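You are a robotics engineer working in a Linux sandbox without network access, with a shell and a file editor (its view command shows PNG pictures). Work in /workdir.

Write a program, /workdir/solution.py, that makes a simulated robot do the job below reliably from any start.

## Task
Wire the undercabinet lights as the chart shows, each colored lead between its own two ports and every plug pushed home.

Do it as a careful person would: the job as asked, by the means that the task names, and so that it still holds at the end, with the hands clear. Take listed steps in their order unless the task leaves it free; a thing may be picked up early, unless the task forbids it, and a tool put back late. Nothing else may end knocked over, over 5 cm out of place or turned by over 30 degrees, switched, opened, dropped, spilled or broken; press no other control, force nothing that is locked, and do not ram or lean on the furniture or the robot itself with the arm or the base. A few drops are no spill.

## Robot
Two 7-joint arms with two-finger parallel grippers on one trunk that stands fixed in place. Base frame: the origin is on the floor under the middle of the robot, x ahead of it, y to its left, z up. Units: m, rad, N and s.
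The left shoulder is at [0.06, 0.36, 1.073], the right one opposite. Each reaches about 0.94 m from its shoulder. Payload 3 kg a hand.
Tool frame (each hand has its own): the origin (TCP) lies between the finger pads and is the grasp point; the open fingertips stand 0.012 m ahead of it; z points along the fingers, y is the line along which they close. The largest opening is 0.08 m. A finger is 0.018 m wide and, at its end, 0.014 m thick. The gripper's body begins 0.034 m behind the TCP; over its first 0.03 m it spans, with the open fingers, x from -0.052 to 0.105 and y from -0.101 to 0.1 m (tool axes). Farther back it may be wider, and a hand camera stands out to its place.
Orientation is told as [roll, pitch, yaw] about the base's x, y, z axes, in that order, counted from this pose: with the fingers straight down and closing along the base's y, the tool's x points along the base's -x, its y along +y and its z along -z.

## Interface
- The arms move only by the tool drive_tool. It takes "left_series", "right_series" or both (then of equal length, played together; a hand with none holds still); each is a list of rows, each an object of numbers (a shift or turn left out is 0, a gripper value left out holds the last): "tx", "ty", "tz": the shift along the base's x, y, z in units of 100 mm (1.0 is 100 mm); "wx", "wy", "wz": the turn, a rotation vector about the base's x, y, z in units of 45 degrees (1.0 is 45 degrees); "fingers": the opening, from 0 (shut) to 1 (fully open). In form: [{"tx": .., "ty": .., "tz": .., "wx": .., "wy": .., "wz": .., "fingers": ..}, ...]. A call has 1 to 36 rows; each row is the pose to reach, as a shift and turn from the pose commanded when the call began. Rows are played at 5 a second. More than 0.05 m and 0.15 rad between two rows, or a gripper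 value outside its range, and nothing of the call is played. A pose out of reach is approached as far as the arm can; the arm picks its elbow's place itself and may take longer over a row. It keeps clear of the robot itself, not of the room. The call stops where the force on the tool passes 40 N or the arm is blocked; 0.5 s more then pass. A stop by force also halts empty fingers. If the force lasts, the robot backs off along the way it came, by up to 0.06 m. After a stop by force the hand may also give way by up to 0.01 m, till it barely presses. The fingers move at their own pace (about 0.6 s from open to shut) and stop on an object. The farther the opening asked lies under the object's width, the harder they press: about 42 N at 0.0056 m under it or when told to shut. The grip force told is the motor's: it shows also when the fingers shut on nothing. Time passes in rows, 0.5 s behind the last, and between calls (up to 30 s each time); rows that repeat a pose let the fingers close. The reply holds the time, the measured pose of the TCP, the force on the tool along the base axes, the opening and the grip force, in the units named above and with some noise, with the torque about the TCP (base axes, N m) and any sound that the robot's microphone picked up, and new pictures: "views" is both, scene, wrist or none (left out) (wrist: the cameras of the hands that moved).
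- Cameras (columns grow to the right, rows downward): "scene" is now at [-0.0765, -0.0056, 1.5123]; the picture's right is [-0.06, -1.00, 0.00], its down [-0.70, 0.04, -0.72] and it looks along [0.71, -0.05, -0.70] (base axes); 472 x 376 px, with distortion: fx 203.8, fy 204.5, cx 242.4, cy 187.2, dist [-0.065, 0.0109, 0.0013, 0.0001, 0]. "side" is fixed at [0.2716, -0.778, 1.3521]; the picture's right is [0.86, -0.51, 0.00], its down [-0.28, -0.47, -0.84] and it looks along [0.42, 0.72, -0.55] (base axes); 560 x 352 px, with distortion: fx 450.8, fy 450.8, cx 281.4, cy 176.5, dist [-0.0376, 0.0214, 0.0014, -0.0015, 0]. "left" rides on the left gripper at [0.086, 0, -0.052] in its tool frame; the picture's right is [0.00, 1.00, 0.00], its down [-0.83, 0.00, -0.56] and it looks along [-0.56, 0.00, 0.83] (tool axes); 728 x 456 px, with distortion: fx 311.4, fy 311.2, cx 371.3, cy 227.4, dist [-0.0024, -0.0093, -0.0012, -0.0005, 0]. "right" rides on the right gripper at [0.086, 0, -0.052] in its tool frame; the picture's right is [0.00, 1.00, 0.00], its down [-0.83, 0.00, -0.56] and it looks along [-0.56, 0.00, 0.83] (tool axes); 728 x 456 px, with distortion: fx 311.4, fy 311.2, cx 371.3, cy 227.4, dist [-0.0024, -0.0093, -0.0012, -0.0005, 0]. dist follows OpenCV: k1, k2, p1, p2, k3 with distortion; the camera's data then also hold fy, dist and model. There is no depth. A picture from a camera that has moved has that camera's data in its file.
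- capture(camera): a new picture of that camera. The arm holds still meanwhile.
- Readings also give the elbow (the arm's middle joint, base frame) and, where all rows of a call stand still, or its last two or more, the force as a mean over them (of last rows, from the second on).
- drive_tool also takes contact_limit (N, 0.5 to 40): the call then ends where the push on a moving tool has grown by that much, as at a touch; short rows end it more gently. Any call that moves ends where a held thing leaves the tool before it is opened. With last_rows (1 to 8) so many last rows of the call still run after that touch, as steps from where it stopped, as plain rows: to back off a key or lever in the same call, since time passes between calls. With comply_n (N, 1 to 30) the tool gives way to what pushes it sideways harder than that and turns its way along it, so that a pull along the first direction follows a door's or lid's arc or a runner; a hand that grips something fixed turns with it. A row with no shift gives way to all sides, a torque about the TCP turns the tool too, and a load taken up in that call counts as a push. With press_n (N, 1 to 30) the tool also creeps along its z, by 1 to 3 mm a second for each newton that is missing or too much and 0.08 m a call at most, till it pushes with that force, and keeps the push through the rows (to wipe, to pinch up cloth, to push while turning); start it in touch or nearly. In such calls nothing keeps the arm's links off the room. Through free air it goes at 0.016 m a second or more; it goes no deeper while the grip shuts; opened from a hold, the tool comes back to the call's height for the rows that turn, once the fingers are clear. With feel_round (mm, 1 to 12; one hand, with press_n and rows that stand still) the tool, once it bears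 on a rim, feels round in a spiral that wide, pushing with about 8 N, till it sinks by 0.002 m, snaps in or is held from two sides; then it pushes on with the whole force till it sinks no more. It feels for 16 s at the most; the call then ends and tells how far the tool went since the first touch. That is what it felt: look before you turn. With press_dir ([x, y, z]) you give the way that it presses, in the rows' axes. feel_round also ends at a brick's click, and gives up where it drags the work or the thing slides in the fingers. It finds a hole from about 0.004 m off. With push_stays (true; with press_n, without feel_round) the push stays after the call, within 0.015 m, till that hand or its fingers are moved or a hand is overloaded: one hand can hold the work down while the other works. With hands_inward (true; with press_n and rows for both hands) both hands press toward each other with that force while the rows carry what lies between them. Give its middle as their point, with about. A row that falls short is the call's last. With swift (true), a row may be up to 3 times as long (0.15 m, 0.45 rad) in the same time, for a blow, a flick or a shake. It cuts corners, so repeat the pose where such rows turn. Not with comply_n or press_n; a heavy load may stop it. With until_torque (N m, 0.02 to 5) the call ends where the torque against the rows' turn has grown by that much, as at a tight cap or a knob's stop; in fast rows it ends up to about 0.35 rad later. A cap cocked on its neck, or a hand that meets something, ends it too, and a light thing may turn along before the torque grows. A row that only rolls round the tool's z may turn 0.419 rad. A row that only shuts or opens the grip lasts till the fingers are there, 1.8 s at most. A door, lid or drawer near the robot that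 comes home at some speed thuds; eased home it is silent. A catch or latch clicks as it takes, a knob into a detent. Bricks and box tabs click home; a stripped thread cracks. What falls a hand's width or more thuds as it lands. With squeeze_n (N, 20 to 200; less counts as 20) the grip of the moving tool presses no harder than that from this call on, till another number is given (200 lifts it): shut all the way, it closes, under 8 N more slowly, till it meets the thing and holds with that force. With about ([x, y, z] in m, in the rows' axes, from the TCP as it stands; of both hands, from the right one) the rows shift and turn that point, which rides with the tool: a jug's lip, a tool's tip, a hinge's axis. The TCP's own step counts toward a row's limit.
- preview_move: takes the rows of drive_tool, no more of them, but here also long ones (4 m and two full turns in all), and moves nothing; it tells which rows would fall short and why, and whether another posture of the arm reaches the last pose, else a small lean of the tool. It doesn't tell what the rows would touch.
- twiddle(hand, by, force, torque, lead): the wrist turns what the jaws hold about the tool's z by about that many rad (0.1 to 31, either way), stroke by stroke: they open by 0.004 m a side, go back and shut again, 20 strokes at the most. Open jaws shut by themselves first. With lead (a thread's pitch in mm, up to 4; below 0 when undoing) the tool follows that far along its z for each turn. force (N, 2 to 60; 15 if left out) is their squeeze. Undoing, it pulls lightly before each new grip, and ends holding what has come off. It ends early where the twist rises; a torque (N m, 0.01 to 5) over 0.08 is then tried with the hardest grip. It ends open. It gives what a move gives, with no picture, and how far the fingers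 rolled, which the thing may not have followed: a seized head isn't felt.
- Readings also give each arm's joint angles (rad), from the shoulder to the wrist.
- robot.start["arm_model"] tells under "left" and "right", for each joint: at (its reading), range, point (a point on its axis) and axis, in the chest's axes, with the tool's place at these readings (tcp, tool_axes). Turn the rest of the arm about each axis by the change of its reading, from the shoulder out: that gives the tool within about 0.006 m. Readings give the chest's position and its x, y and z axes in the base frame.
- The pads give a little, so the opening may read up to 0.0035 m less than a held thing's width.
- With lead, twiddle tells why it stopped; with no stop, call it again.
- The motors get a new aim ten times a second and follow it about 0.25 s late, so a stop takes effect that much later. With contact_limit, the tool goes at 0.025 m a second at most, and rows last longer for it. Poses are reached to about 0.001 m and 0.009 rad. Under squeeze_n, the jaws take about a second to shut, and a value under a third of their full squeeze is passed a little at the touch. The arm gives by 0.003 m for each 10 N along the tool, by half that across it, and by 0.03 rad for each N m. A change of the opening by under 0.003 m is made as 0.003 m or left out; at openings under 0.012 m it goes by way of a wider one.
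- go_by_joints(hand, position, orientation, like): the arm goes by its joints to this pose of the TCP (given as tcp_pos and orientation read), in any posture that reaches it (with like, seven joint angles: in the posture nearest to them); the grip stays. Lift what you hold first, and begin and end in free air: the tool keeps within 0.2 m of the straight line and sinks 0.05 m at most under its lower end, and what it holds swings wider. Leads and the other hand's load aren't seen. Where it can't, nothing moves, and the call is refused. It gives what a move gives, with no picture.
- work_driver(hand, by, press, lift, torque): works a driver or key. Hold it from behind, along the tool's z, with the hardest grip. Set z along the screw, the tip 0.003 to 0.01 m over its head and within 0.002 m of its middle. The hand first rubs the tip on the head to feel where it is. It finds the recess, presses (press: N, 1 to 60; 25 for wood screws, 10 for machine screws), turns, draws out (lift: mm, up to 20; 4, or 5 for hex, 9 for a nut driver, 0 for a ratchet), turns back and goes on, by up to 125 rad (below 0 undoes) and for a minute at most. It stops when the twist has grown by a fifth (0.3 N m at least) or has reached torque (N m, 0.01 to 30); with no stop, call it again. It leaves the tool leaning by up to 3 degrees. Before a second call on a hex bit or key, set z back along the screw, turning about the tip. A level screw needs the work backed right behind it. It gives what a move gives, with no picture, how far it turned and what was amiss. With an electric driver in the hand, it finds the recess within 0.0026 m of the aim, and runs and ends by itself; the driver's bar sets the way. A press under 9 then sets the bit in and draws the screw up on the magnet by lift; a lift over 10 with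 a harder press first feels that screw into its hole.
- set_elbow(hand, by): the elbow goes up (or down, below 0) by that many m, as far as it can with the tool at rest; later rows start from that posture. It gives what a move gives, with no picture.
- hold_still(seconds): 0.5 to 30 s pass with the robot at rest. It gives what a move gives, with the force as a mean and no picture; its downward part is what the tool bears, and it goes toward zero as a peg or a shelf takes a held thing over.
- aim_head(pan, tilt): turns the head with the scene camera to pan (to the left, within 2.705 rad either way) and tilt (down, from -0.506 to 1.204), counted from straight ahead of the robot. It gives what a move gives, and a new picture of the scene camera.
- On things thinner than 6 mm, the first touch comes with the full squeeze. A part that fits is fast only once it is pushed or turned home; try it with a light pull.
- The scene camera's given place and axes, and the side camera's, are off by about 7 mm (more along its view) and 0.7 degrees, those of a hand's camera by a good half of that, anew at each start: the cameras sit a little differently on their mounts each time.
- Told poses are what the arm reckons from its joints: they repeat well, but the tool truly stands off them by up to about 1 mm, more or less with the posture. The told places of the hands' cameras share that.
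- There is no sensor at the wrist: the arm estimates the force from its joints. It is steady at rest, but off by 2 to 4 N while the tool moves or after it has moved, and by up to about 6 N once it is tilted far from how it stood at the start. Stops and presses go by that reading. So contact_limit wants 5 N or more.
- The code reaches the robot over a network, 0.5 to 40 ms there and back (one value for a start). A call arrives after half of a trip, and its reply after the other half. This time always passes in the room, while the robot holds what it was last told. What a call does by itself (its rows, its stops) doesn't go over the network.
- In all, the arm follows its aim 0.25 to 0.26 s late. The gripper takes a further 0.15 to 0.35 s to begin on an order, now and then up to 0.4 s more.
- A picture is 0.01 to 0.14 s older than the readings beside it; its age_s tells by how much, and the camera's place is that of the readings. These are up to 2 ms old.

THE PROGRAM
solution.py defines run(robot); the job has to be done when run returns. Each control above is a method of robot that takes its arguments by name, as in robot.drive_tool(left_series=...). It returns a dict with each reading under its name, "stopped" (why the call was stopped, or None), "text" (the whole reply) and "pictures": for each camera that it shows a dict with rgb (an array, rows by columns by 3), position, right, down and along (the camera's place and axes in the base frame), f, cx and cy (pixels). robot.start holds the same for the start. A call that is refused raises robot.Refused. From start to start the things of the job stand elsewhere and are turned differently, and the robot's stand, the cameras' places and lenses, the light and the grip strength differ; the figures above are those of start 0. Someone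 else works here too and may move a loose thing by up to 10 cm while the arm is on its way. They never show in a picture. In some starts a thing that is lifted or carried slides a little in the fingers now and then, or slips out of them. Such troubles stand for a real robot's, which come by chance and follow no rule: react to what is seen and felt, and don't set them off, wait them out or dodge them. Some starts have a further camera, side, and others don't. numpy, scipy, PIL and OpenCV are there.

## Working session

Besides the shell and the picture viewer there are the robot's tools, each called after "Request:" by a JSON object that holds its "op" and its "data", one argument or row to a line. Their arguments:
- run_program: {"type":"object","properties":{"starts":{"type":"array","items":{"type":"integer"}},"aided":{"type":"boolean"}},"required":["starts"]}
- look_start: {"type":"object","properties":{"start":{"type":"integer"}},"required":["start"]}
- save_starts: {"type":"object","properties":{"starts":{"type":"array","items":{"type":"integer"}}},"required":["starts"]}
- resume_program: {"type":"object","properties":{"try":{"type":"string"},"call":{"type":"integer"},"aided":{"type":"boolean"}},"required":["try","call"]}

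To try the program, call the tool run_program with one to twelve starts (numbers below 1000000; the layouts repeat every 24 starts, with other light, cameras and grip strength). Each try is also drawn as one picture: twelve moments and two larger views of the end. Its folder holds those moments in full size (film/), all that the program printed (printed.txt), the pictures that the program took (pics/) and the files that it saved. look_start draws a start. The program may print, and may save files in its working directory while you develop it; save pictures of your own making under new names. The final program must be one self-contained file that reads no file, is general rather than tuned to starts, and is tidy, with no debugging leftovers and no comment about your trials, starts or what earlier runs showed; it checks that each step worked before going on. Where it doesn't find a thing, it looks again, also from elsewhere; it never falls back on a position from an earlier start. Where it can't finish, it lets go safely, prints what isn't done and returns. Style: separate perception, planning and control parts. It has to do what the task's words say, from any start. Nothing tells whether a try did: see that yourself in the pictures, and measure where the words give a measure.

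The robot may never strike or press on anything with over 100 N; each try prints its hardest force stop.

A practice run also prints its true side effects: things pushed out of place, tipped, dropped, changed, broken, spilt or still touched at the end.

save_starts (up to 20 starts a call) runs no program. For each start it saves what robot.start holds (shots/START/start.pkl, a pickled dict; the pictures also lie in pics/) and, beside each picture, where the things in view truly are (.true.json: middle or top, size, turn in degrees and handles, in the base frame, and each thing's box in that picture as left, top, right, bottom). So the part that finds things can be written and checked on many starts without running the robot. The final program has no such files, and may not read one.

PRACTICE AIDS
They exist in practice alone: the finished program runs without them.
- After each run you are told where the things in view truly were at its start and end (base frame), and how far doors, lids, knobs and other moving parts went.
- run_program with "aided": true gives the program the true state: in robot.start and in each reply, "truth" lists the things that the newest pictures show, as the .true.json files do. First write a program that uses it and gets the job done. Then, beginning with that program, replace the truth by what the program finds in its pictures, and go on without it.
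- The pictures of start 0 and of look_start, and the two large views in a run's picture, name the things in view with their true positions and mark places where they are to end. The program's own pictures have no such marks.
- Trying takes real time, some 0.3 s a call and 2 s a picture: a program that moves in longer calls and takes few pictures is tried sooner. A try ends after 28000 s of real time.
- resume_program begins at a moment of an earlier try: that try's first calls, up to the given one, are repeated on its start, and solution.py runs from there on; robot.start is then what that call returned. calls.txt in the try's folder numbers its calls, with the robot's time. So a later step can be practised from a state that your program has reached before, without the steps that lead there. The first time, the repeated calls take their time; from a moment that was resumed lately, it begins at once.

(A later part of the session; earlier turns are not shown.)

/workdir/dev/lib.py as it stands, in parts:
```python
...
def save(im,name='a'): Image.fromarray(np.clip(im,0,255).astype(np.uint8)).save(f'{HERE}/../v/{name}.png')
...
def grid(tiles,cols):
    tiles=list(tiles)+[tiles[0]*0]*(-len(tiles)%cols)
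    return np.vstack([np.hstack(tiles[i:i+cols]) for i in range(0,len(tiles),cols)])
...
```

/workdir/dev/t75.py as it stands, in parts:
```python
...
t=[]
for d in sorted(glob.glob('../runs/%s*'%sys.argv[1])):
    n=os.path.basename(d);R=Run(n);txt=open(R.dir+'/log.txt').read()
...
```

```bash
cd /workdir/dev; cat src/10_view.py src/20_bench.py src/30_colour.py
```

```text
# --------------------------------------------------------------------------------------
# Perception: pictures and the cameras' mounts
# --------------------------------------------------------------------------------------


def sample(image, pixels):
    """Bilinear samples of an image at pixel places of any shape; zero outside it."""
    flat = np.asarray(pixels, np.float32).reshape(-1, 2)
    padded = np.zeros(((len(flat) // 1024 + 1) * 1024, 2), np.float32)
    padded[:len(flat)] = flat
    values = cv2.remap(image, padded.reshape(-1, 1024, 2), None, cv2.INTER_LINEAR)
    tail = image.shape[2:]
    return values.reshape((-1,) + tail)[:len(flat)].reshape(pixels.shape[:-1] + tail)


def told_camera_pose(picture):
    u, _, vt = np.linalg.svd(np.array([picture[k] for k in ("right", "down", "along")]).T)
    return Pose(np.array(picture["position"], float), u @ vt)


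class View:
    """An undistorted picture of a hand camera, with the camera's pose."""

    CAMERA_IN_TOOL = Pose(np.array([0.086, 0.0, -0.052]),
                          np.array([[0.0, -0.828, -0.561], [1.0, 0.0, 0.0], [0.0, -0.561, 0.828]]))

    def __init__(self, picture, opening, mount=SAME_PLACE, base=SAME_PLACE):
        """The mount corrects the told pose; base is the robot's base in the working frame."""
        self.matrix = np.array([[picture["f"], 0.0, picture["cx"]],
                                [0.0, picture.get("fy", picture["f"]), picture["cy"]],
                                [0.0, 0.0, 1.0]])
        self.rgb = cv2.undistort(np.ascontiguousarray(picture["rgb"]), self.matrix,
                                 np.array(picture.get("dist", np.zeros(5)), float))
        self.opening = opening
        self.mount = mount
        self.pose = base @ told_camera_pose(picture) @ mount

    def project(self, points, pose=None):
        pose = pose or self.pose
        local = (np.asarray(points) - pose.p) @ pose.axes
        depth = np.maximum(local[..., 2:], 1e-4)
        return local[..., :2] / depth * self.matrix.diagonal()[:2] + self.matrix[:2, 2]

    def local_rays(self, pixels):
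        flat = (np.asarray(pixels, float) - self.matrix[:2, 2]) / self.matrix.diagonal()[:2]
        return unit(np.concatenate([flat, np.ones(flat.shape[:-1] + (1,))], -1))

    def rays(self, pixels):
        return self.local_rays(pixels) @ self.pose.axes.T

    def pixels_per_metre(self, point):
        return self.matrix[0, 0] / max((point - self.pose.p) @ self.pose.axes[:, 2], 1e-3)

    def flatten(self, image, origin, step_right, step_down, size):
        """The image as it lies on a plane; size is (columns, rows)."""
        grid = np.stack([step_right, step_down, np.asarray(origin) - self.pose.p], 1)
        return cv2.warpPerspective(image, self.matrix @ self.pose.axes.T @ grid, size,
                                   flags=cv2.INTER_LINEAR | cv2.WARP_INVERSE_MAP)

    @cached_property
    def clear(self):
        """One where the picture is not hidden by the hand's own fingers."""
        mask = np.zeros(self.rgb.shape[:2], np.float32)
        mask[3:-3, 3:-3] = 1.0
        camera = self.CAMERA_IN_TOOL @ self.mount
        inner = self.opening / 2 - 0.001
        for sign, (low, high) in itertools.product((-1, 1), ((0, 1), (1, 2))):
            levels = ((0.0135, 0.0, 0.017), (-0.007, 0.0, 0.017), (-0.036, 0.009, 0.034))
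            corners = [(x, sign * (inner + y), z) for z, *ys in (levels[low], levels[high])
                       for y in ys for x in (-0.011, 0.011)]
            outline = cv2.convexHull(self.project(corners, camera).round().astype(np.int32))
            cv2.fillConvexPoly(mask, outline, 0.0)
        return mask

    @cached_property
    def detail(self):
        logs = np.log(self.rgb.astype(np.float32) + 12.0)
        return cv2.GaussianBlur(logs, (0, 0), 0.8) - cv2.GaussianBlur(logs, (0, 0), 3.0)

    @cached_property
    def evidence(self):
        return colour_evidence(self)


def matched_features(views):
    """Rows for what two views have in common: both views' numbers and a ray of each."""
    sift = cv2.SIFT_create(1500, contrastThreshold=0.012, enable_precise_upscale=True)
    rays, codes = [], []
    for view in views:
        mask = cv2.erode(view.clear, np.ones((25, 25))).astype(np.uint8)
        points, described = sift.detectAndCompute(cv2.cvtColor(view.rgb, cv2.COLOR_RGB2GRAY), mask)
        rays.append(view.local_rays(np.reshape([point.pt for point in points], (-1, 2))))
        codes.append(described)
    rows = [np.r_[i, j, rays[i][best.queryIdx], rays[j][best.trainIdx]]
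            for i, j in itertools.combinations(range(len(views)), 2) if min(len(rays[i]), len(rays[j])) > 1
            for best, second in cv2.BFMatcher().knnMatch(codes[i], codes[j], k=2)
            if best.distance < 0.75 * second.distance]
    return np.reshape(rows, (-1, 8))


def tracked_patches(views, origin, step_right, step_down, size):
    """Rows like those of matched_features, but finer, for a plane that is roughly known."""
    grid = (origin, step_right, step_down, size)
    flats, masks = [], []
    for view in views:
        grey = np.log(view.flatten(view.rgb, *grid).mean(2, dtype=np.float32) + 12.0)
        detail = cv2.GaussianBlur(grey, (0, 0), 1.2) - cv2.GaussianBlur(grey, (0, 0), 6.0)
        flats.append((128 + 127 * np.tanh(detail / 0.1)).astype(np.uint8))
        masks.append(cv2.erode(view.flatten(view.clear, *grid), np.ones((31, 31))) > 0.99)

    def track(start, end, spots):
        return cv2.calcOpticalFlowPyrLK(flats[start], flats[end], spots, None, winSize=(21, 21), maxLevel=2)[0]

    def rays(view, spots):
        return unit((origin + spots @ np.array([step_right, step_down]) - view.pose.p) @ view.pose.axes)

    rows = [np.zeros((0, 8))]
    for i, j in itertools.combinations(range(len(views)), 2):
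        here = cv2.goodFeaturesToTrack(flats[i], 80, 0.05, 12, mask=np.uint8(masks[i] & masks[j]), blockSize=9)
        if here is not None:
            there = track(i, j, here)
            good = ((np.linalg.norm(track(j, i, there) - here, axis=-1) < 0.5)
                    & (np.linalg.norm(there - here, axis=-1) < 14.0))
            numbers = np.tile([i, j], (good.sum(), 1))
            rows.append(np.c_[numbers, rays(views[i], here[good]), rays(views[j], there[good])])
    return np.vstack(rows)


def meet(poses, rows):
    """Where each pair of rays meets, by what angle they miss, and which pairs are usable."""
    axes, places = np.array([pose.axes for pose in poses]), np.array([pose.p for pose in poses])
    first, second = rows[:, :2].astype(int).T
    a = np.einsum("nij,nj->ni", axes[first], rows[:, 2:5])
    b = np.einsum("nij,nj->ni", axes[second], rows[:, 5:8])
    baseline = places[second] - places[first]
    normal = np.cross(a, b)
    square = (normal ** 2).sum(1) + 1e-12
    s = (np.cross(baseline, b) * normal).sum(1) / square
    t = (np.cross(baseline, a) * normal).sum(1) / square
    gap = (baseline * normal).sum(1) / np.sqrt(square)
    usable = (np.minimum(s, t) > 0.05) & (np.maximum(s, t) < 0.7) & (square > 0.01)
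    return places[first] + a * s[:, None], gap / (np.hypot(s, t) + 1e-9), usable


def densest(values, reach, share=1.0):
    """Which values lie in the most crowded interval that reaches this far each way.

    With a share under 1, the lowest interval that has this share of that crowd is taken instead.
    """
    ordered = np.sort(values)
    counts = np.searchsorted(ordered, ordered + 2 * reach) - np.arange(len(ordered))
    return abs(values - ordered[np.argmax(counts >= share * counts.max())] - reach) <= reach


def on_bench_top(points, usable):
    """The numbers of the points in the most crowded level near the bench top."""
    near = np.flatnonzero(usable & (abs(points[:, 2]) < 0.012) & (points[:, 0] < -0.01))
    if len(near) < 30:
        raise Trouble("too little of the bench top was seen")
    return near[densest(points[near, 2], 0.0012)]


def calibrate_mount(views, rows, tolerances, top_known=False):
    """The camera's offset from the views' poses that makes the rays meet, and where they meet.

    If the height of the bench top is known, the rays to the top must also meet on it.
    """

    def offset(x):
        return Pose(x[3:], Rotation.from_rotvec(x[:3]).as_matrix())

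    def misses(x):
        points, angles, usable = meet([view.pose @ offset(x) for view in views], rows)
        return points, angles * views[0].matrix[0, 0], usable

    def residuals(x, keep, level):
        points, pixels, _ = misses(x)
        return np.r_[pixels[keep], points[level, 2] / 0.001, x / spread]

    x = np.zeros(6)
    spread = np.repeat([0.02, 0.01], 3)
    for tolerance in tolerances:
        points, pixels, usable = misses(x)
        keep = usable & (abs(pixels) < tolerance)
        level = on_bench_top(points, keep) if top_known else []
        x = least_squares(residuals, x, args=(keep, level), loss="soft_l1", f_scale=tolerance / 6, x_scale=spread).x
    points, pixels, usable = misses(x)
    keep = usable & (abs(pixels) < 1.2)
    if keep.sum() < max(100, 0.4 * usable.sum()):
        raise Trouble("the views of a hand camera do not agree")
    return offset(x), points[keep]


# --------------------------------------------------------------------------------------
# Perception: the bench, the ports and the chart
# --------------------------------------------------------------------------------------


def thinned(points, cell):
    """One of the points from each cell of this size, so that busy patches count for no more."""
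    return points[np.unique(np.floor(points / cell), axis=0, return_index=True)[1]]


def rough_top(points):
    """The height of the lowest wide level that these points lie on."""
    heights = thinned(points, (0.03, 0.03, 0.003))[:, 2]
    heights = heights[heights < heights[densest(heights, 0.003, share=0.45)].max() + 0.025]
    return np.median(heights[densest(heights, 0.003)])


def find_bench(points, top, least_length):
    """The bench frame, from the height of the top and from points along the devices' fronts."""
    raised = thinned(points[abs(points[:, 2] - top - 0.032) < 0.022], (0.001, 0.004, 0.004))
    if len(raised) < 20:
        raise Trouble("the row of devices was not found")
    fronts = raised[max((densest(raised @ frame(heading)[:, 0], 0.003)
                         for heading in np.linspace(-0.4, 0.4, 161)), key=np.sum)]
    right, left = np.percentile(fronts[:, 1], (1, 99))
    if len(fronts) < 80 * least_length or left - right < least_length:
        raise Trouble("the row of devices was not found")
    middle = (left + right) / 2
    slope, offset = least_squares(lambda line: np.polyval(line, raised[:, 1] - middle) - raised[:, 0],
                                  np.polyfit(fronts[:, 1] - middle, fronts[:, 0], 1), loss="cauchy", f_scale=0.0007).x
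    return Pose(np.array([offset, middle, top]), frame(-np.arctan(slope)))


def refine_calibration(views):
    """Corrections to the camera's mount and to the bench frame, from the top and the fronts."""
    top = ((0.01 - BENCH_DEPTH, -0.5, 0.0), (0.0, 0.001, 0.0), (0.001, 0.0, 0.0), (1000, 230))
    fronts = ((0.0, -0.45, 0.004), (0.0, 0.0006, 0.0), (0.0, 0.0, 0.0006), (1500, 85))
    rows = np.vstack([tracked_patches(views, *plane) for plane in (top, fronts)])
    mount, points = calibrate_mount(views, rows, (6.0, 3.0, 1.8), top_known=True)
    bench = find_bench(points, 0.0, 0.25)
    return mount, bench.shifted(-bench.axes[:, 1] * (bench.p @ bench.axes[:, 1]))


def finger_offset(views):
    """How far to the right of the tool's middle the camera sees the middle between the open fingers."""
    view = views[-1]
    grey = np.median([np.log(each.rgb.mean(2, dtype=np.float32) + 12.0) for each in views], 0)
    ys, zs = view.opening / 2 + np.arange(-0.006, 0.006, 0.0001), np.linspace(-0.003, 0.0, 10)
    edges = []
    for sign in (1, -1):
        pad = np.stack(np.broadcast_arrays(-0.0085, sign * ys[None, :], zs[:, None]), -1)
        profile = sample(grey, view.project(pad, View.CAMERA_IN_TOOL @ view.mount)).mean(0)
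        edges.append(ys[ndimage.gaussian_filter1d(profile, 3.0, order=1).argmin()])
    return (edges[0] - edges[1]) / 2 if abs(sum(edges) - view.opening) < 0.002 else 0.0


def hole_map(views, ys, zs):
    """How much each place on the devices' fronts looks like a round dark hole."""
    step = ys[1] - ys[0]
    places = np.stack(np.broadcast_arrays(0.0, ys[None, :], zs[:, None]), -1)
    total, weights = np.zeros(places.shape[:2]), np.full(places.shape[:2], 1e-3)
    radius = 1.7 * HOLE_RADIUS / step
    for view in views:
        grid = (places[0, 0], (0.0, step, 0.0), (0.0, 0.0, step), (len(ys), len(zs)))
        grey = np.log(view.flatten(view.rgb, *grid).mean(2, dtype=np.float32) + 12.0)
        grey = cv2.GaussianBlur(grey, (0, 0), 0.3 * HOLE_RADIUS / step)
        rim = [np.roll(grey, (round(radius * np.sin(a)), round(radius * np.cos(a))), (0, 1))
               for a in np.arange(12) * np.pi / 6]
        depth = np.clip(np.min(rim, 0) - grey, 0.0, 0.5)
        sight = places - view.pose.p
        distance = np.linalg.norm(sight, axis=-1)
        seen = cv2.erode(view.flatten(view.clear, *grid), np.ones((9, 9)))
        weight = seen * (sight[..., 0] / distance * (0.25 / distance) ** 2) ** 2
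        total += weight * depth
        weights += weight
    return cv2.GaussianBlur(total / weights, (0, 0), 0.4 * HOLE_RADIUS / step)


def sideways_gap(views, other_views):
    """How much farther to the left one camera sees the middle ports than the other."""
    step = 0.0005
    ys, zs = np.arange(-0.2, 0.2, step), np.arange(*PORT_BAND, step)
    first, second = (hole_map(group, ys, zs)[8:-8].max(0) for group in (views, other_views))
    return step * max(range(-16, 17), key=lambda shift: first @ np.roll(second, shift))


def find_ports(views, count):
    """The mouths of the ports, from left to right."""
    step = 0.0005
    ys = np.arange(-0.55, 0.55, step)
    zs = np.arange(PORT_BAND[0] - 0.008, PORT_BAND[1] + 0.008, step)
    holes = hole_map(views, ys, zs)
    holes[(zs < PORT_BAND[0]) | (zs > PORT_BAND[1])] = 0.0

    def peaks_along(row):
        profile = holes[row - 2:row + 3].max(0)
        peaks = np.flatnonzero(profile == ndimage.maximum_filter1d(profile, round(0.04 / step)))
        peaks = peaks[np.argsort(-profile[peaks])][:count + 1]
        return peaks, profile[peaks]

    row = max(range(2, len(zs) - 2), key=lambda row: np.sqrt(peaks_along(row)[1][:count]).sum())
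    columns, strengths = peaks_along(row)
    if strengths[count - 1] < max(0.04, 1.5 * strengths[count]):
        raise Trouble("the ports could not all be made out")
    columns = np.sort(columns[:count])[::-1]
    height = np.median(zs[row - 5 + holes[row - 5:row + 6, columns].argmax(0)])
    return np.array([(0.0, y, height) for y in ys[columns]])


def runs_of(mask):
    """The first and the one-past-last index of each run of true values."""
    return np.flatnonzero(np.diff(np.r_[False, mask, False])).reshape(-1, 2)


def chart_inks(view):
    """Masks of the chart's filled wires by colour, and how dark each pixel is on its paper."""
    logs = np.log(view.rgb.astype(np.float32) + 10.0)
    paper = cv2.morphologyEx(cv2.GaussianBlur(logs, (0, 0), 1.0), cv2.MORPH_CLOSE, np.ones((17, 17)))
    red, green, blue = np.moveaxis(cv2.GaussianBlur(logs, (0, 0), 0.7) - paper, 2, 0)
    darkness = -(red + green + blue) / 3
    inks = {"red": red - green > 0.5,
            "yellow": (green - blue > 0.5) & (abs(red - green) < 0.35),
            "green": (green - red > 0.35) & (green - blue > 0.2),
            "blue": (blue - red > 0.4) & (blue - green > 0.2),
            "black": (darkness > 0.85) & (np.ptp([red, green, blue], axis=0) < 0.3)}
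    return inks, darkness


def legs_on_line(inks, darkness):
    """The colours of the wires in order, if this line crosses each wire twice and no more."""
    legs = []
    for colour, ink in inks.items():
        runs = [run for run in runs_of(ink) if run[1] - run[0] > 1]
        if len(runs) != 2 or np.ptp(runs, axis=1).max() > 14:
            return None
        legs += [(run.mean() - 0.5, colour) for run in runs]
    filled = np.array([place for place, _ in legs])
    pitch = np.diff(np.sort(filled)).min()
    places = np.arange(len(darkness))
    distance = abs(places[:, None] - filled).min(1)
    free = (distance > 0.5 * pitch) & (distance < 3.0 * pitch)
    outlines = ndimage.gaussian_filter1d(darkness * free, 0.2 * pitch + 0.5)
    outlines -= np.median(outlines[free])
    found = []
    for _ in range(3):
        found.append((outlines.argmax(), outlines.max()))
        outlines[abs(places - outlines.argmax()) < 0.8 * pitch] = 0.0
    if found[1][1] < 2.0 * found[2][1]:
        return None
    legs += [(place, "white") for place, _ in found[:2]]
    return tuple(colour for _, colour in sorted(legs))


def read_chart(view):
    """The colour of the lead that belongs in each port, from left to right."""
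    inks, darkness = chart_inks(view)
    rows, columns = np.nonzero(inks["green"] | inks["blue"] | inks["red"])
    height, width = darkness.shape
    across = np.arange(width)[::-1 if view.pose.axes[1, 0] > 0 else 1]
    votes = Counter()
    for row, slope in itertools.product(np.unique(rows // 2 * 2), np.linspace(-0.3, 0.3, 21)):
        line = (np.clip(row + slope * (across - columns.mean()), 0, height - 1).astype(int), across)
        votes[legs_on_line({colour: ink[line] for colour, ink in inks.items()}, darkness[line])] += 1
    del votes[None]
    if votes.total() < 6 or max(votes.values()) < 0.75 * votes.total():
        raise Trouble("the chart could not be read")
    return votes.most_common(1)[0][0]


# --------------------------------------------------------------------------------------
# Perception: the leads
# --------------------------------------------------------------------------------------


def bench_behind(view):
    """Where the picture has the free bench top, in front of the devices, for a background."""
    height, width = view.clear.shape
    rays = view.rays(np.stack(np.meshgrid(np.arange(0, width, 2), np.arange(0, height, 2)), -1))
    x, y, _ = np.moveaxis(view.pose.p + rays * view.pose.p[2] / np.maximum(-rays[..., 2:], 1e-3), 2, 0)
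    inside = (x > -BENCH_DEPTH) & (x < -0.001) & (abs(y) < BENCH_HALF_WIDTH)
    return cv2.resize(inside.astype(np.float32), (width, height)) * view.clear


def against_wood(view, bench):
    """The picture's logarithm less that of the wood around each place."""
    logs = np.log(cv2.GaussianBlur(view.rgb.astype(np.float32), (0, 0), 0.6) + 8.0)
    small, on_bench = logs[::4, ::4], bench[::4, ::4] >= 0.5 * bench.max()
    wood = np.median(small[on_bench], 0)
    coded = np.clip(128.5 + 150 * (small - wood) * on_bench[..., None], 0, 255).astype(np.uint8)
    window = int(0.007 * view.matrix[0, 0] / view.pose.p[2]) * 2 + 1
    local = (cv2.medianBlur(coded, window).astype(np.float32) - 128) / 150
    return logs - wood - 0.7 * cv2.resize(cv2.blur(local, (3, 3)), bench.shape[::-1])


def colour_evidence(view):
    """For each lead colour a picture: 1 where it shows, -1 where not, 0 where that is open."""
    bench = bench_behind(view)
    red, green, blue = np.moveaxis(against_wood(view, bench), 2, 0)
    light = (red + green + blue) / 3
    shown = {"red": ramp(red - green, 0.15, 0.6) * ramp(green - blue - (red - green), 0.3, -0.1),
             "yellow": ramp(green - blue, 0.25, 0.75) * ramp(red - green, 0.55, 0.3),
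             "green": ramp(green - red, 0.15, 0.55) * ramp(green - blue, -0.2, 0.0),
             "blue": ramp(blue - green, 0.25, 0.6) * ramp(green - red, 0.1, 0.25)}
    hued = np.max(list(shown.values()), 0)
    greyness = cv2.GaussianBlur(blue - red - 0.13 * light, (0, 0), 0.6)
    shown["black"] = (ramp(-light, 0.2, 0.55) * ramp(greyness - 0.08 * light, 0.09, 0.23)
                      * ramp(cv2.dilate(hued, np.ones((3, 3))), 0.7, 0.3))
    others = np.maximum(hued, shown["black"])
    shown["white"] = (ramp(greyness + 0.12 * np.maximum(light, 0.0), 0.1, 0.22) * ramp(light, -0.45, -0.2)
                      * ramp(cv2.dilate(others, np.ones((5, 5))), 0.7, 0.3))
    anything = np.maximum(others, shown["white"] * bench)
    return {colour: ((2 * value - 1 + 0.8 * np.maximum(anything - value, 0.0))
                     * (bench if colour in ("black", "white") else view.clear)).astype(np.float32)
            for colour, value in shown.items()}
```

```bash
cd /workdir; cp -r dev/src dev/src_025; md5sum solution.py
```

```text
f5d91f766b01ecf1d52e0fb19dda0607  solution.py
```

Request:
{"op": "run_program", "data": {
  "starts": [6000,6001,6002,6003,6004,6005,6006,6007,6008,6009,6010,6011]
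}}

```text
start 6000: the program ran to its end; ended at 482 s after 216 calls; force stops 1, the hardest at 44 N; side effects: none; picture: runs/025_start6000/film.png
truly, at the start (base frame, m): yellow lead middle [0.532, 0.25, 0.74]; yellow plug middle [0.628, 0.228, 0.747], turned -119.0 degrees; yellow plug middle [0.601, 0.179, 0.747], turned -119.0 degrees; red lead middle [0.562, 0.1, 0.742]; red plug middle [0.658, 0.127, 0.747], turned -91.0 degrees; red plug middle [0.657, 0.071, 0.747], turned -91.0 degrees; blue lead middle [0.663, -0.023, 0.743]; blue plug middle [0.752, 0.021, 0.747], turned -80.0 degrees; blue plug middle [0.762, -0.034, 0.747], turned -80.0 degrees; black lead middle [0.659, -0.168, 0.743]; black plug middle [0.743, -0.115, 0.747], turned -74.0 degrees; black plug middle [0.758, -0.169, 0.747], turned -74.0 degrees; white lead middle [0.688, -0.334, 0.743]; white plug middle [0.75, -0.252, 0.747], turned -58.0 degrees; white plug middle [0.779, -0.299, 0.747], turned -58.0 degrees; green lead middle [0.534, -0.309, 0.741]
truly, at the end (base frame, m): yellow lead middle [0.693, 0.101, 0.758]; yellow plug middle [0.786, 0.155, 0.775], turned -90.0 degrees; yellow plug middle [0.785, 0.045, 0.775], turned -90.0 degrees; red lead middle [0.695, 0.157, 0.758]; red plug middle [0.785, 0.225, 0.776], turned -90.0 degrees; red plug middle [0.786, 0.09, 0.775], turned -90.0 degrees; blue lead middle [0.693, -0.138, 0.757]; blue plug middle [0.786, -0.078, 0.775], turned -90.0 degrees; blue plug middle [0.786, -0.198, 0.775], turned -90.0 degrees; black lead middle [0.695, -0.079, 0.759]; black plug middle [0.786, 0.0, 0.775], turned -90.0 degrees; black plug middle [0.786, -0.153, 0.775], turned -90.0 degrees; white lead middle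 [0.691, -0.333, 0.757]; white plug middle [0.786, -0.289, 0.775], turned -90.0 degrees; white plug middle [0.785, -0.364, 0.775], turned -90.0 degrees; green lead middle [0.726, -0.349, 0.769]
All plugs are home.

start 6001: the program ran to its end; ended at 475 s after 216 calls; force stops 1, the hardest at 43 N; side effects: none; picture: runs/025_start6001/film.png
truly, at the start (base frame, m): yellow lead middle [0.644, 0.245, 0.743]; yellow plug middle [0.74, 0.22, 0.747], turned -121.0 degrees; yellow plug middle [0.711, 0.172, 0.747], turned -121.0 degrees; red lead middle [0.631, 0.096, 0.743]; red plug middle [0.725, 0.128, 0.747], turned -88.0 degrees; red plug middle [0.727, 0.072, 0.747], turned -88.0 degrees; blue lead middle [0.656, -0.032, 0.744]; blue plug middle [0.757, 0.002, 0.747], turned -87.0 degrees; blue plug middle [0.745, -0.052, 0.747], turned -82.0 degrees; black lead middle [0.641, -0.118, 0.745]; black plug middle [0.734, -0.104, 0.747], turned -100.0 degrees; black plug middle [0.736, -0.155, 0.747], turned -96.0 degrees; white lead middle [0.609, -0.256, 0.743]; white plug middle [0.704, -0.228, 0.747], turned -89.0 degrees; white plug middle [0.705, -0.284, 0.747], turned -90.0 degrees; green lead middle [0.621, -0.377, 0.743]
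truly, at the end (base frame, m): yellow lead middle [0.693, 0.103, 0.757]; yellow plug middle [0.786, 0.155, 0.775], turned -90.0 degrees; yellow plug middle [0.786, 0.045, 0.775], turned -90.0 degrees; red lead middle [0.698, 0.142, 0.757]; red plug middle [0.786, 0.225, 0.775], turned -90.0 degrees; red plug middle [0.786, 0.09, 0.775], turned -90.0 degrees; blue lead middle [0.693, -0.138, 0.758]; blue plug middle [0.786, -0.078, 0.775], turned -90.0 degrees; blue plug middle [0.786, -0.199, 0.775], turned -90.0 degrees; black lead middle [0.696, -0.078, 0.756]; black plug middle [0.785, 0.0, 0.775], turned -91.0 degrees; black plug middle [0.786, -0.154, 0.775], turned -90.0 degrees; white lead middle [0.692, -0.326, 0.756]; white plug middle [0.785, -0.289, 0.774], turned -90.0 degrees; white plug middle [0.786, -0.364, 0.775], turned -90.0 degrees; green lead middle [0.703, -0.35, 0.762]
All plugs are home.

start 6002: the program ran to its end; ended at 538 s after 236 calls; force stops 0; side effects: none; picture: runs/025_start6002/film.png
truly, at the start (base frame, m): yellow lead middle [0.606, 0.381, 0.743]; yellow plug middle [0.703, 0.395, 0.747], turned -98.0 degrees; yellow plug middle [0.695, 0.339, 0.747], turned -98.0 degrees; red lead middle [0.65, 0.297, 0.743]; red plug middle [0.753, 0.286, 0.747], turned -126.0 degrees; red plug middle [0.721, 0.241, 0.747], turned -126.0 degrees; blue lead middle [0.55, 0.104, 0.742]; blue plug middle [0.646, 0.131, 0.747], turned -91.0 degrees; blue plug middle [0.645, 0.075, 0.747], turned -91.0 degrees; black lead middle [0.624, -0.024, 0.743]; black plug middle [0.707, 0.03, 0.747], turned -73.0 degrees; black plug middle [0.723, -0.024, 0.747], turned -73.0 degrees; white lead middle [0.585, -0.122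, 0.743]; white plug middle [0.679, -0.091, 0.747], turned -89.0 degrees; white plug middle [0.681, -0.147, 0.747], turned -89.0 degrees; green lead middle [0.575, -0.28, 0.743]
truly, at the end (base frame, m): yellow lead middle [0.694, 0.252, 0.756]; yellow plug middle [0.786, 0.305, 0.775], turned -90.0 degrees; yellow plug middle [0.786, 0.195, 0.775], turned -90.0 degrees; red lead middle [0.696, 0.293, 0.757]; red plug middle [0.786, 0.375, 0.775], turned -90.0 degrees; red plug middle [0.786, 0.24, 0.775], turned -90.0 degrees; blue lead middle [0.693, 0.012, 0.757]; blue plug middle [0.786, 0.072, 0.775], turned -90.0 degrees; blue plug middle [0.786, -0.049, 0.775], turned -90.0 degrees; black lead middle [0.695, 0.071, 0.758]; black plug middle [0.786, 0.15, 0.775], turned -90.0 degrees; black plug middle [0.786, -0.004, 0.775], turned -90.0 degrees; white lead middle [0.693, -0.169, 0.758]; white plug middle [0.786, -0.139, 0.775], turned -90.0 degrees; white plug middle [0.785, -0.214, 0.775], turned -90.0 degrees; green lead middle [0.704, -0.2, 0.76]
All plugs are home.

start 6003: the program ran to its end; ended at 559 s after 248 calls; force stops 0; side effects: none; picture: runs/025_start6003/film.png
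truly, at the start (base frame, m): yellow lead middle [0.637, 0.163, 0.743]; yellow plug middle [0.716, 0.223, 0.747], turned -69.0 degrees; yellow plug middle [0.736, 0.17, 0.747], turned -69.0 degrees; red lead middle [0.651, 0.084, 0.744]; red plug middle [0.747, 0.055, 0.747], turned -123.0 degrees; red plug middle [0.715, 0.009, 0.747], turned -123.0 degrees; blue lead middle [0.584, -0.116, 0.743]; blue plug middle [0.673, -0.062, 0.747], turned -70.0 degrees; blue plug middle [0.682, -0.13, 0.747], turned -82.0 degrees; black lead middle [0.659, -0.185, 0.743]; black plug middle [0.753, -0.155, 0.747], turned -90.0 degrees; black plug middle [0.755, -0.211, 0.747], turned -88.0 degrees; white lead middle [0.662, -0.311, 0.743]; white plug middle [0.747, -0.26, 0.747], turned -75.0 degrees; white plug middle [0.762, -0.314, 0.747], turned -75.0 degrees; green lead middle [0.664, -0.5, 0.743]
truly, at the end (base frame, m): yellow lead middle [0.699, 0.061, 0.763]; yellow plug middle [0.786, 0.105, 0.775], turned -91.0 degrees; yellow plug middle [0.786, -0.005, 0.775], turned -90.0 degrees; red lead middle [0.697, 0.091, 0.76]; red plug middle [0.786, 0.175, 0.775], turned -89.0 degrees; red plug middle [0.786, 0.04, 0.775], turned -90.0 degrees; blue lead middle [0.693, -0.178, 0.759]; blue plug middle [0.786, -0.128, 0.775], turned -90.0 degrees; blue plug middle [0.786, -0.248, 0.775], turned -90.0 degrees; black lead middle [0.707, -0.154, 0.763]; black plug middle [0.786, -0.05, 0.775], turned -90.0 degrees; black plug middle [0.786, -0.204, 0.775], turned -90.0 degrees; white lead middle [0.692, -0.377, 0.757]; white plug middle [0.786, -0.339, 0.775], turned -90.0 degrees; white plug middle [0.786, -0.414, 0.775], turned -90.0 degrees; green lead middle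 [0.703, -0.398, 0.763]
All plugs are home.

start 6004: the program ran to its end; ended at 470 s after 215 calls; force stops 0; side effects: none; picture: runs/025_start6004/film.png
truly, at the start (base frame, m): yellow lead middle [0.601, 0.26, 0.743]; yellow plug middle [0.699, 0.276, 0.747], turned -97.0 degrees; yellow plug middle [0.692, 0.22, 0.747], turned -97.0 degrees; red lead middle [0.648, 0.094, 0.743]; red plug middle [0.716, 0.166, 0.747], turned -60.0 degrees; red plug middle [0.745, 0.117, 0.747], turned -60.0 degrees; blue lead middle [0.558, -0.002, 0.742]; blue plug middle [0.651, 0.031, 0.747], turned -87.0 degrees; blue plug middle [0.654, -0.025, 0.747], turned -87.0 degrees; black lead middle [0.669, -0.062, 0.743]; black plug middle [0.756, 0.0, 0.747], turned -96.0 degrees; black plug middle [0.749, -0.056, 0.747], turned -96.0 degrees; white lead middle [0.634, -0.244, 0.744]; white plug middle [0.736, -0.245, 0.747], turned -106.0 degrees; white plug middle [0.715, -0.3, 0.749], turned -107.0 degrees; green lead middle [0.661, -0.324, 0.743]
truly, at the end (base frame, m): yellow lead middle [0.693, 0.152, 0.757]; yellow plug middle [0.786, 0.205, 0.775], turned -90.0 degrees; yellow plug middle [0.786, 0.095, 0.775], turned -90.0 degrees; red lead middle [0.694, 0.202, 0.757]; red plug middle [0.786, 0.275, 0.775], turned -90.0 degrees; red plug middle [0.786, 0.14, 0.775], turned -90.0 degrees; blue lead middle [0.693, -0.091, 0.758]; blue plug middle [0.786, -0.028, 0.775], turned -90.0 degrees; blue plug middle [0.786, -0.149, 0.775], turned -90.0 degrees; black lead middle [0.702, -0.05, 0.757]; black plug middle [0.785, 0.05, 0.774], turned -90.0 degrees; black plug middle [0.786, -0.104, 0.775], turned -90.0 degrees; white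 lead middle [0.692, -0.279, 0.757]; white plug middle [0.786, -0.239, 0.775], turned -90.0 degrees; white plug middle [0.786, -0.314, 0.775], turned -90.0 degrees; green lead middle [0.703, -0.299, 0.763]
All plugs are home.

start 6005: the program ran to its end; ended at 635 s after 276 calls; force stops 2, the hardest at 46 N; side effects: none; picture: runs/025_start6005/film.png
truly, at the start (base frame, m): yellow lead middle [0.55, 0.417, 0.742]; yellow plug middle [0.648, 0.405, 0.747], turned -113.0 degrees; yellow plug middle [0.626, 0.353, 0.747], turned -113.0 degrees; red lead middle [0.599, 0.262, 0.743]; red plug middle [0.692, 0.296, 0.747], turned -85.0 degrees; red plug middle [0.697, 0.241, 0.747], turned -88.0 degrees; blue lead middle [0.639, 0.168, 0.743]; blue plug middle [0.736, 0.145, 0.747], turned -120.0 degrees; blue plug middle [0.707, 0.097, 0.747], turned -120.0 degrees; black lead middle [0.633, -0.04, 0.743]; black plug middle [0.724, 0.002, 0.747], turned -82.0 degrees; black plug middle [0.732, -0.054, 0.747], turned -82.0 degrees; white lead middle [0.628, -0.206, 0.744]; white plug middle [0.71, -0.147, 0.747], turned -73.0 degrees; white plug middle [0.725, -0.201, 0.748], turned -69.0 degrees; green lead middle [0.65, -0.295, 0.745]
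truly, at the end (base frame, m): yellow lead middle [0.693, 0.252, 0.758]; yellow plug middle [0.786, 0.305, 0.775], turned -90.0 degrees; yellow plug middle [0.786, 0.195, 0.775], turned -90.0 degrees; red lead middle [0.694, 0.308, 0.756]; red plug middle [0.786, 0.375, 0.775], turned -90.0 degrees; red plug middle [0.786, 0.24, 0.775], turned -90.0 degrees; blue lead middle [0.694, 0.024, 0.759]; blue plug middle [0.786, 0.072, 0.775], turned -90.0 degrees; blue plug middle [0.786, -0.048, 0.775], turned -91.0 degrees; black lead middle [0.704, 0.048, 0.762]; black plug middle [0.786, 0.15, 0.775], turned -89.0 degrees; black plug middle [0.786, -0.004, 0.775], turned -90.0 degrees; white lead middle [0.711, -0.142, 0.758]; white plug middle [0.786, -0.138, 0.775], turned -90.0 degrees; white plug middle [0.786, -0.214, 0.775], turned -90.0 degrees; green lead middle [0.728, -0.189, 0.769]
All plugs are home.

start 6006: the program ran to its end; ended at 616 s after 280 calls; force stops 0; side effects: none; picture: runs/025_start6006/film.png
truly, at the start (base frame, m): yellow lead middle [0.584, 0.238, 0.743]; yellow plug middle [0.681, 0.216, 0.747], turned -119.0 degrees; yellow plug middle [0.653, 0.167, 0.747], turned -119.0 degrees; red lead middle [0.578, 0.046, 0.743]; red plug middle [0.672, 0.079, 0.747], turned -87.0 degrees; red plug middle [0.675, 0.023, 0.747], turned -87.0 degrees; blue lead middle [0.641, -0.076, 0.743]; blue plug middle [0.736, -0.047, 0.747], turned -89.0 degrees; blue plug middle [0.737, -0.103, 0.747], turned -89.0 degrees; black lead middle [0.669, -0.199, 0.743]; black plug middle [0.743, -0.145, 0.747], turned -58.0 degrees; black plug middle [0.772, -0.193, 0.747], turned -58.0 degrees; white lead middle [0.613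, -0.276, 0.743]; white plug middle [0.708, -0.245, 0.747], turned -88.0 degrees; white plug middle [0.709, -0.301, 0.747], turned -88.0 degrees; green lead middle [0.606, -0.424, 0.743]
truly, at the end (base frame, m): yellow lead middle [0.692, 0.116, 0.76]; yellow plug middle [0.785, 0.155, 0.775], turned -90.0 degrees; yellow plug middle [0.785, 0.046, 0.775], turned -93.0 degrees; red lead middle [0.693, 0.158, 0.76]; red plug middle [0.786, 0.225, 0.775], turned -90.0 degrees; red plug middle [0.786, 0.09, 0.775], turned -90.0 degrees; blue lead middle [0.695, -0.121, 0.758]; blue plug middle [0.786, -0.078, 0.775], turned -90.0 degrees; blue plug middle [0.786, -0.198, 0.775], turned -90.0 degrees; black lead middle [0.699, -0.093, 0.763]; black plug middle [0.786, 0.0, 0.775], turned -89.0 degrees; black plug middle [0.786, -0.154, 0.775], turned -90.0 degrees; white lead middle [0.694, -0.311, 0.756]; white plug middle [0.785, -0.288, 0.774], turned -90.0 degrees; white plug middle [0.786, -0.364, 0.775], turned -90.0 degrees; green lead middle [0.703, -0.35, 0.758]
All plugs are home.

start 6007: the program ran to its end; ended at 528 s after 237 calls; force stops 0; side effects: none; picture: runs/025_start6007/film.png
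truly, at the start (base frame, m): yellow lead middle [0.639, 0.239, 0.743]; yellow plug middle [0.735, 0.217, 0.747], turned -119.0 degrees; yellow plug middle [0.708, 0.168, 0.747], turned -119.0 degrees; red lead middle [0.594, 0.055, 0.743]; red plug middle [0.691, 0.08, 0.747], turned -92.0 degrees; red plug middle [0.688, 0.024, 0.747], turned -92.0 degrees; blue lead middle [0.599, -0.151, 0.743]; blue plug middle [0.677, -0.09, 0.747], turned -68.0 degrees; blue plug middle [0.698, -0.142, 0.747], turned -68.0 degrees; black lead middle [0.668, -0.238, 0.743]; black plug middle [0.756, -0.191, 0.747], turned -78.0 degrees; black plug middle [0.767, -0.246, 0.747], turned -78.0 degrees; white lead middle [0.598, -0.261, 0.744]; white plug middle [0.692, -0.295, 0.747], turned -125.0 degrees; white plug middle [0.658, -0.339, 0.747], turned -127.0 degrees; green lead middle [0.618, -0.409, 0.743]
truly, at the end (base frame, m): yellow lead middle [0.693, 0.05, 0.758]; yellow plug middle [0.786, 0.105, 0.775], turned -90.0 degrees; yellow plug middle [0.786, -0.005, 0.775], turned -90.0 degrees; red lead middle [0.694, 0.107, 0.757]; red plug middle [0.786, 0.175, 0.775], turned -90.0 degrees; red plug middle [0.786, 0.04, 0.775], turned -90.0 degrees; blue lead middle [0.697, -0.173, 0.757]; blue plug middle [0.786, -0.128, 0.775], turned -90.0 degrees; blue plug middle [0.786, -0.248, 0.775], turned -90.0 degrees; black lead middle [0.698, -0.141, 0.758]; black plug middle [0.786, -0.05, 0.775], turned -90.0 degrees; black plug middle [0.786, -0.203, 0.775], turned -90.0 degrees; white lead middle [0.692, -0.377, 0.758]; white plug middle [0.786, -0.339, 0.775], turned -90.0 degrees; white plug middle [0.786, -0.414, 0.775], turned -90.0 degrees; green lead middle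 [0.705, -0.399, 0.756]
All plugs are home.

start 6008: the program ran to its end; ended at 576 s after 257 calls; force stops 0; side effects: none; picture: runs/025_start6008/film.png
truly, at the start (base frame, m): yellow lead middle [0.594, 0.275, 0.743]; yellow plug middle [0.692, 0.277, 0.747], turned -105.0 degrees; yellow plug middle [0.678, 0.223, 0.747], turned -105.0 degrees; red lead middle [0.597, 0.068, 0.743]; red plug middle [0.664, 0.142, 0.747], turned -59.0 degrees; red plug middle [0.693, 0.093, 0.747], turned -58.0 degrees; blue lead middle [0.555, 0.008, 0.744]; blue plug middle [0.65, 0.03, 0.747], turned -97.0 degrees; blue plug middle [0.65, -0.029, 0.747], turned -93.0 degrees; black lead middle [0.595, -0.157, 0.743]; black plug middle [0.679, -0.102, 0.747], turned -73.0 degrees; black plug middle [0.694, -0.156, 0.748], turned -75.0 degrees; white lead middle [0.628, -0.212, 0.744]; white plug middle [0.728, -0.222, 0.747], turned -109.0 degrees; white plug middle [0.706, -0.272, 0.747], turned -112.0 degrees; green lead middle [0.645, -0.384, 0.743]
truly, at the end (base frame, m): yellow lead middle [0.696, 0.166, 0.76]; yellow plug middle [0.785, 0.205, 0.776], turned -90.0 degrees; yellow plug middle [0.786, 0.095, 0.775], turned -91.0 degrees; red lead middle [0.698, 0.187, 0.759]; red plug middle [0.786, 0.274, 0.775], turned -89.0 degrees; red plug middle [0.786, 0.14, 0.775], turned -90.0 degrees; blue lead middle [0.695, -0.068, 0.761]; blue plug middle [0.785, -0.028, 0.776], turned -90.0 degrees; blue plug middle [0.785, -0.148, 0.775], turned -93.0 degrees; black lead middle [0.695, -0.029, 0.759]; black plug middle [0.786, 0.05, 0.775], turned -90.0 degrees; black plug middle [0.786, -0.104, 0.775], turned -90.0 degrees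; white lead middle [0.703, -0.24, 0.756]; white plug middle [0.785, -0.239, 0.774], turned -90.0 degrees; white plug middle [0.785, -0.314, 0.775], turned -92.0 degrees; green lead middle [0.703, -0.299, 0.761]
All plugs are home.

start 6009: the program ran to its end; ended at 624 s after 260 calls; force stops 3, the hardest at 46 N; side effects: none; picture: runs/025_start6009/film.png
truly, at the start (base frame, m): yellow lead middle [0.661, 0.277, 0.743]; yellow plug middle [0.757, 0.298, 0.747], turned -94.0 degrees; yellow plug middle [0.753, 0.242, 0.747], turned -94.0 degrees; red lead middle [0.551, 0.007, 0.742]; red plug middle [0.648, 0.029, 0.747], turned -94.0 degrees; red plug middle [0.645, -0.028, 0.748], turned -95.0 degrees; blue lead middle [0.641, -0.029, 0.744]; blue plug middle [0.744, 0.001, 0.747], turned -112.0 degrees; blue plug middle [0.723, -0.05, 0.747], turned -112.0 degrees; black lead middle [0.63, -0.219, 0.743]; black plug middle [0.72, -0.175, 0.747], turned -82.0 degrees; black plug middle [0.728, -0.231, 0.747], turned -80.0 degrees; white lead middle [0.625, -0.289, 0.744]; white plug middle [0.718, -0.267, 0.747], turned -95.0 degrees; white plug middle [0.723, -0.323, 0.747], turned -93.0 degrees; green lead middle [0.533, -0.332, 0.741]
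truly, at the end (base frame, m): yellow lead middle [0.693, 0.1, 0.757]; yellow plug middle [0.786, 0.155, 0.775], turned -90.0 degrees; yellow plug middle [0.786, 0.045, 0.775], turned -90.0 degrees; red lead middle [0.694, 0.153, 0.758]; red plug middle [0.786, 0.225, 0.775], turned -90.0 degrees; red plug middle [0.785, 0.09, 0.776], turned -90.0 degrees; blue lead middle [0.697, -0.119, 0.759]; blue plug middle [0.785, -0.078, 0.775], turned -90.0 degrees; blue plug middle [0.786, -0.199, 0.775], turned -90.0 degrees; black lead middle [0.699, -0.087, 0.764]; black plug middle [0.786, 0.0, 0.775], turned -90.0 degrees; black plug middle [0.786, -0.154, 0.775], turned -90.0 degrees; white lead middle [0.692, -0.334, 0.757]; white plug middle [0.785, -0.289, 0.775], turned -90.0 degrees; white plug middle [0.786, -0.364, 0.775], turned -90.0 degrees; green lead middle [0.728, -0.351, 0.764]
All plugs are home.

start 6010: the program ran to its end; ended at 452 s after 204 calls; force stops 0; side effects: none; picture: runs/025_start6010/film.png
truly, at the start (base frame, m): yellow lead middle [0.641, 0.448, 0.743]; yellow plug middle [0.733, 0.412, 0.747], turned -128.0 degrees; yellow plug middle [0.699, 0.367, 0.747], turned -128.0 degrees; red lead middle [0.675, 0.164, 0.743]; red plug middle [0.746, 0.233, 0.747], turned -62.0 degrees; red plug middle [0.772, 0.184, 0.747], turned -62.0 degrees; blue lead middle [0.621, 0.079, 0.744]; blue plug middle [0.694, 0.151, 0.748], turned -59.0 degrees; blue plug middle [0.715, 0.099, 0.747], turned -61.0 degrees; black lead middle [0.622, 0.009, 0.745]; black plug middle [0.721, -0.008, 0.747], turned -114.0 degrees; black plug middle [0.696, -0.055, 0.747], turned -115.0 degrees; white lead middle [0.613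, -0.127, 0.743]; white plug middle [0.71, -0.115, 0.747], turned -97.0 degrees; white plug middle [0.704, -0.17, 0.747], turned -102.0 degrees; green lead middle [0.572, -0.221, 0.743]
truly, at the end (base frame, m): yellow lead middle [0.694, 0.25, 0.758]; yellow plug middle [0.785, 0.305, 0.776], turned -90.0 degrees; yellow plug middle [0.786, 0.195, 0.775], turned -90.0 degrees; red lead middle [0.694, 0.306, 0.758]; red plug middle [0.786, 0.375, 0.775], turned -89.0 degrees; red plug middle [0.786, 0.24, 0.775], turned -90.0 degrees; blue lead middle [0.698, 0.033, 0.759]; blue plug middle [0.785, 0.072, 0.774], turned -90.0 degrees; blue plug middle [0.786, -0.048, 0.775], turned -90.0 degrees; black lead middle [0.697, 0.066, 0.757]; black plug middle [0.786, 0.15, 0.775], turned -90.0 degrees; black plug middle [0.786, -0.003, 0.775], turned -91.0 degrees; white lead middle [0.692, -0.174, 0.757]; white plug middle [0.786, -0.139, 0.775], turned -90.0 degrees; white plug middle [0.786, -0.214, 0.775], turned -90.0 degrees; green lead middle [0.703, -0.199, 0.762]
All plugs are home.

start 6011: the program ran to its end; ended at 465 s after 203 calls; force stops 0; side effects: none; picture: runs/025_start6011/film.png
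truly, at the start (base frame, m): yellow lead middle [0.646, 0.229, 0.743]; yellow plug middle [0.745, 0.227, 0.747], turned -107.0 degrees; yellow plug middle [0.729, 0.174, 0.747], turned -107.0 degrees; red lead middle [0.589, 0.112, 0.743]; red plug middle [0.689, 0.11, 0.747], turned -107.0 degrees; red plug middle [0.672, 0.057, 0.747], turned -107.0 degrees; blue lead middle [0.659, -0.073, 0.743]; blue plug middle [0.743, -0.022, 0.747], turned -75.0 degrees; blue plug middle [0.758, -0.076, 0.747], turned -75.0 degrees; black lead middle [0.602, -0.16, 0.743]; black plug middle [0.701, -0.154, 0.747], turned -103.0 degrees; black plug middle [0.689, -0.208, 0.747], turned -103.0 degrees; white lead middle [0.652, -0.262, 0.743]; white plug middle [0.75, -0.248, 0.747], turned -98.0 degrees; white plug middle [0.742, -0.303, 0.747], turned -98.0 degrees; green lead middle [0.671, -0.522, 0.743]
truly, at the end (base frame, m): yellow lead middle [0.695, 0.116, 0.759]; yellow plug middle [0.786, 0.155, 0.775], turned -90.0 degrees; yellow plug middle [0.786, 0.045, 0.775], turned -90.0 degrees; red lead middle [0.697, 0.141, 0.758]; red plug middle [0.786, 0.225, 0.775], turned -90.0 degrees; red plug middle [0.786, 0.09, 0.775], turned -90.0 degrees; blue lead middle [0.694, -0.124, 0.759]; blue plug middle [0.786, -0.078, 0.775], turned -90.0 degrees; blue plug middle [0.786, -0.199, 0.775], turned -91.0 degrees; black lead middle [0.702, -0.098, 0.76]; black plug middle [0.786, -0.001, 0.775], turned -89.0 degrees; black plug middle [0.786, -0.154, 0.775], turned -90.0 degrees; white lead middle [0.7, -0.348, 0.759]; white plug middle [0.786, -0.289, 0.775], turned -90.0 degrees; white plug middle [0.786, -0.364, 0.775], turned -90.0 degrees; green lead middle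 [0.703, -0.348, 0.761]
All plugs are home.
```

```bash
cd /workdir/dev; cat > t76.py <<'E'
from lib import *
t=[]
for d in sorted(glob.glob('../runs/%s*'%sys.argv[1])):
    fs=sorted(glob.glob(d+'/pics/*_right.png'),key=lambda f:int(os.path.basename(f).split('_')[0]))
    im=np.array(Image.open(fs[int(sys.argv[2]) if len(sys.argv)>2 else -1]).convert('RGB'))[::-1,::-1][60:330].copy()
    cv2.putText(im,d[-4:],(5,260),0,0.7,(255,255,255),2);t.append(im)
save(grid(t,2))
E
python t76.py 025; head -3 ../runs/025_start6000/calls.txt; grep -il thud ../runs/025*/*.txt ../runs/025*/pics/*.json | head; ls ../runs/025_start6000
```

```text
1 1.6 s drive_tool
2 3.2 s drive_tool
3 4.8 s drive_tool
calls.txt
film
film.png
pics
printed.txt
solution.py
```

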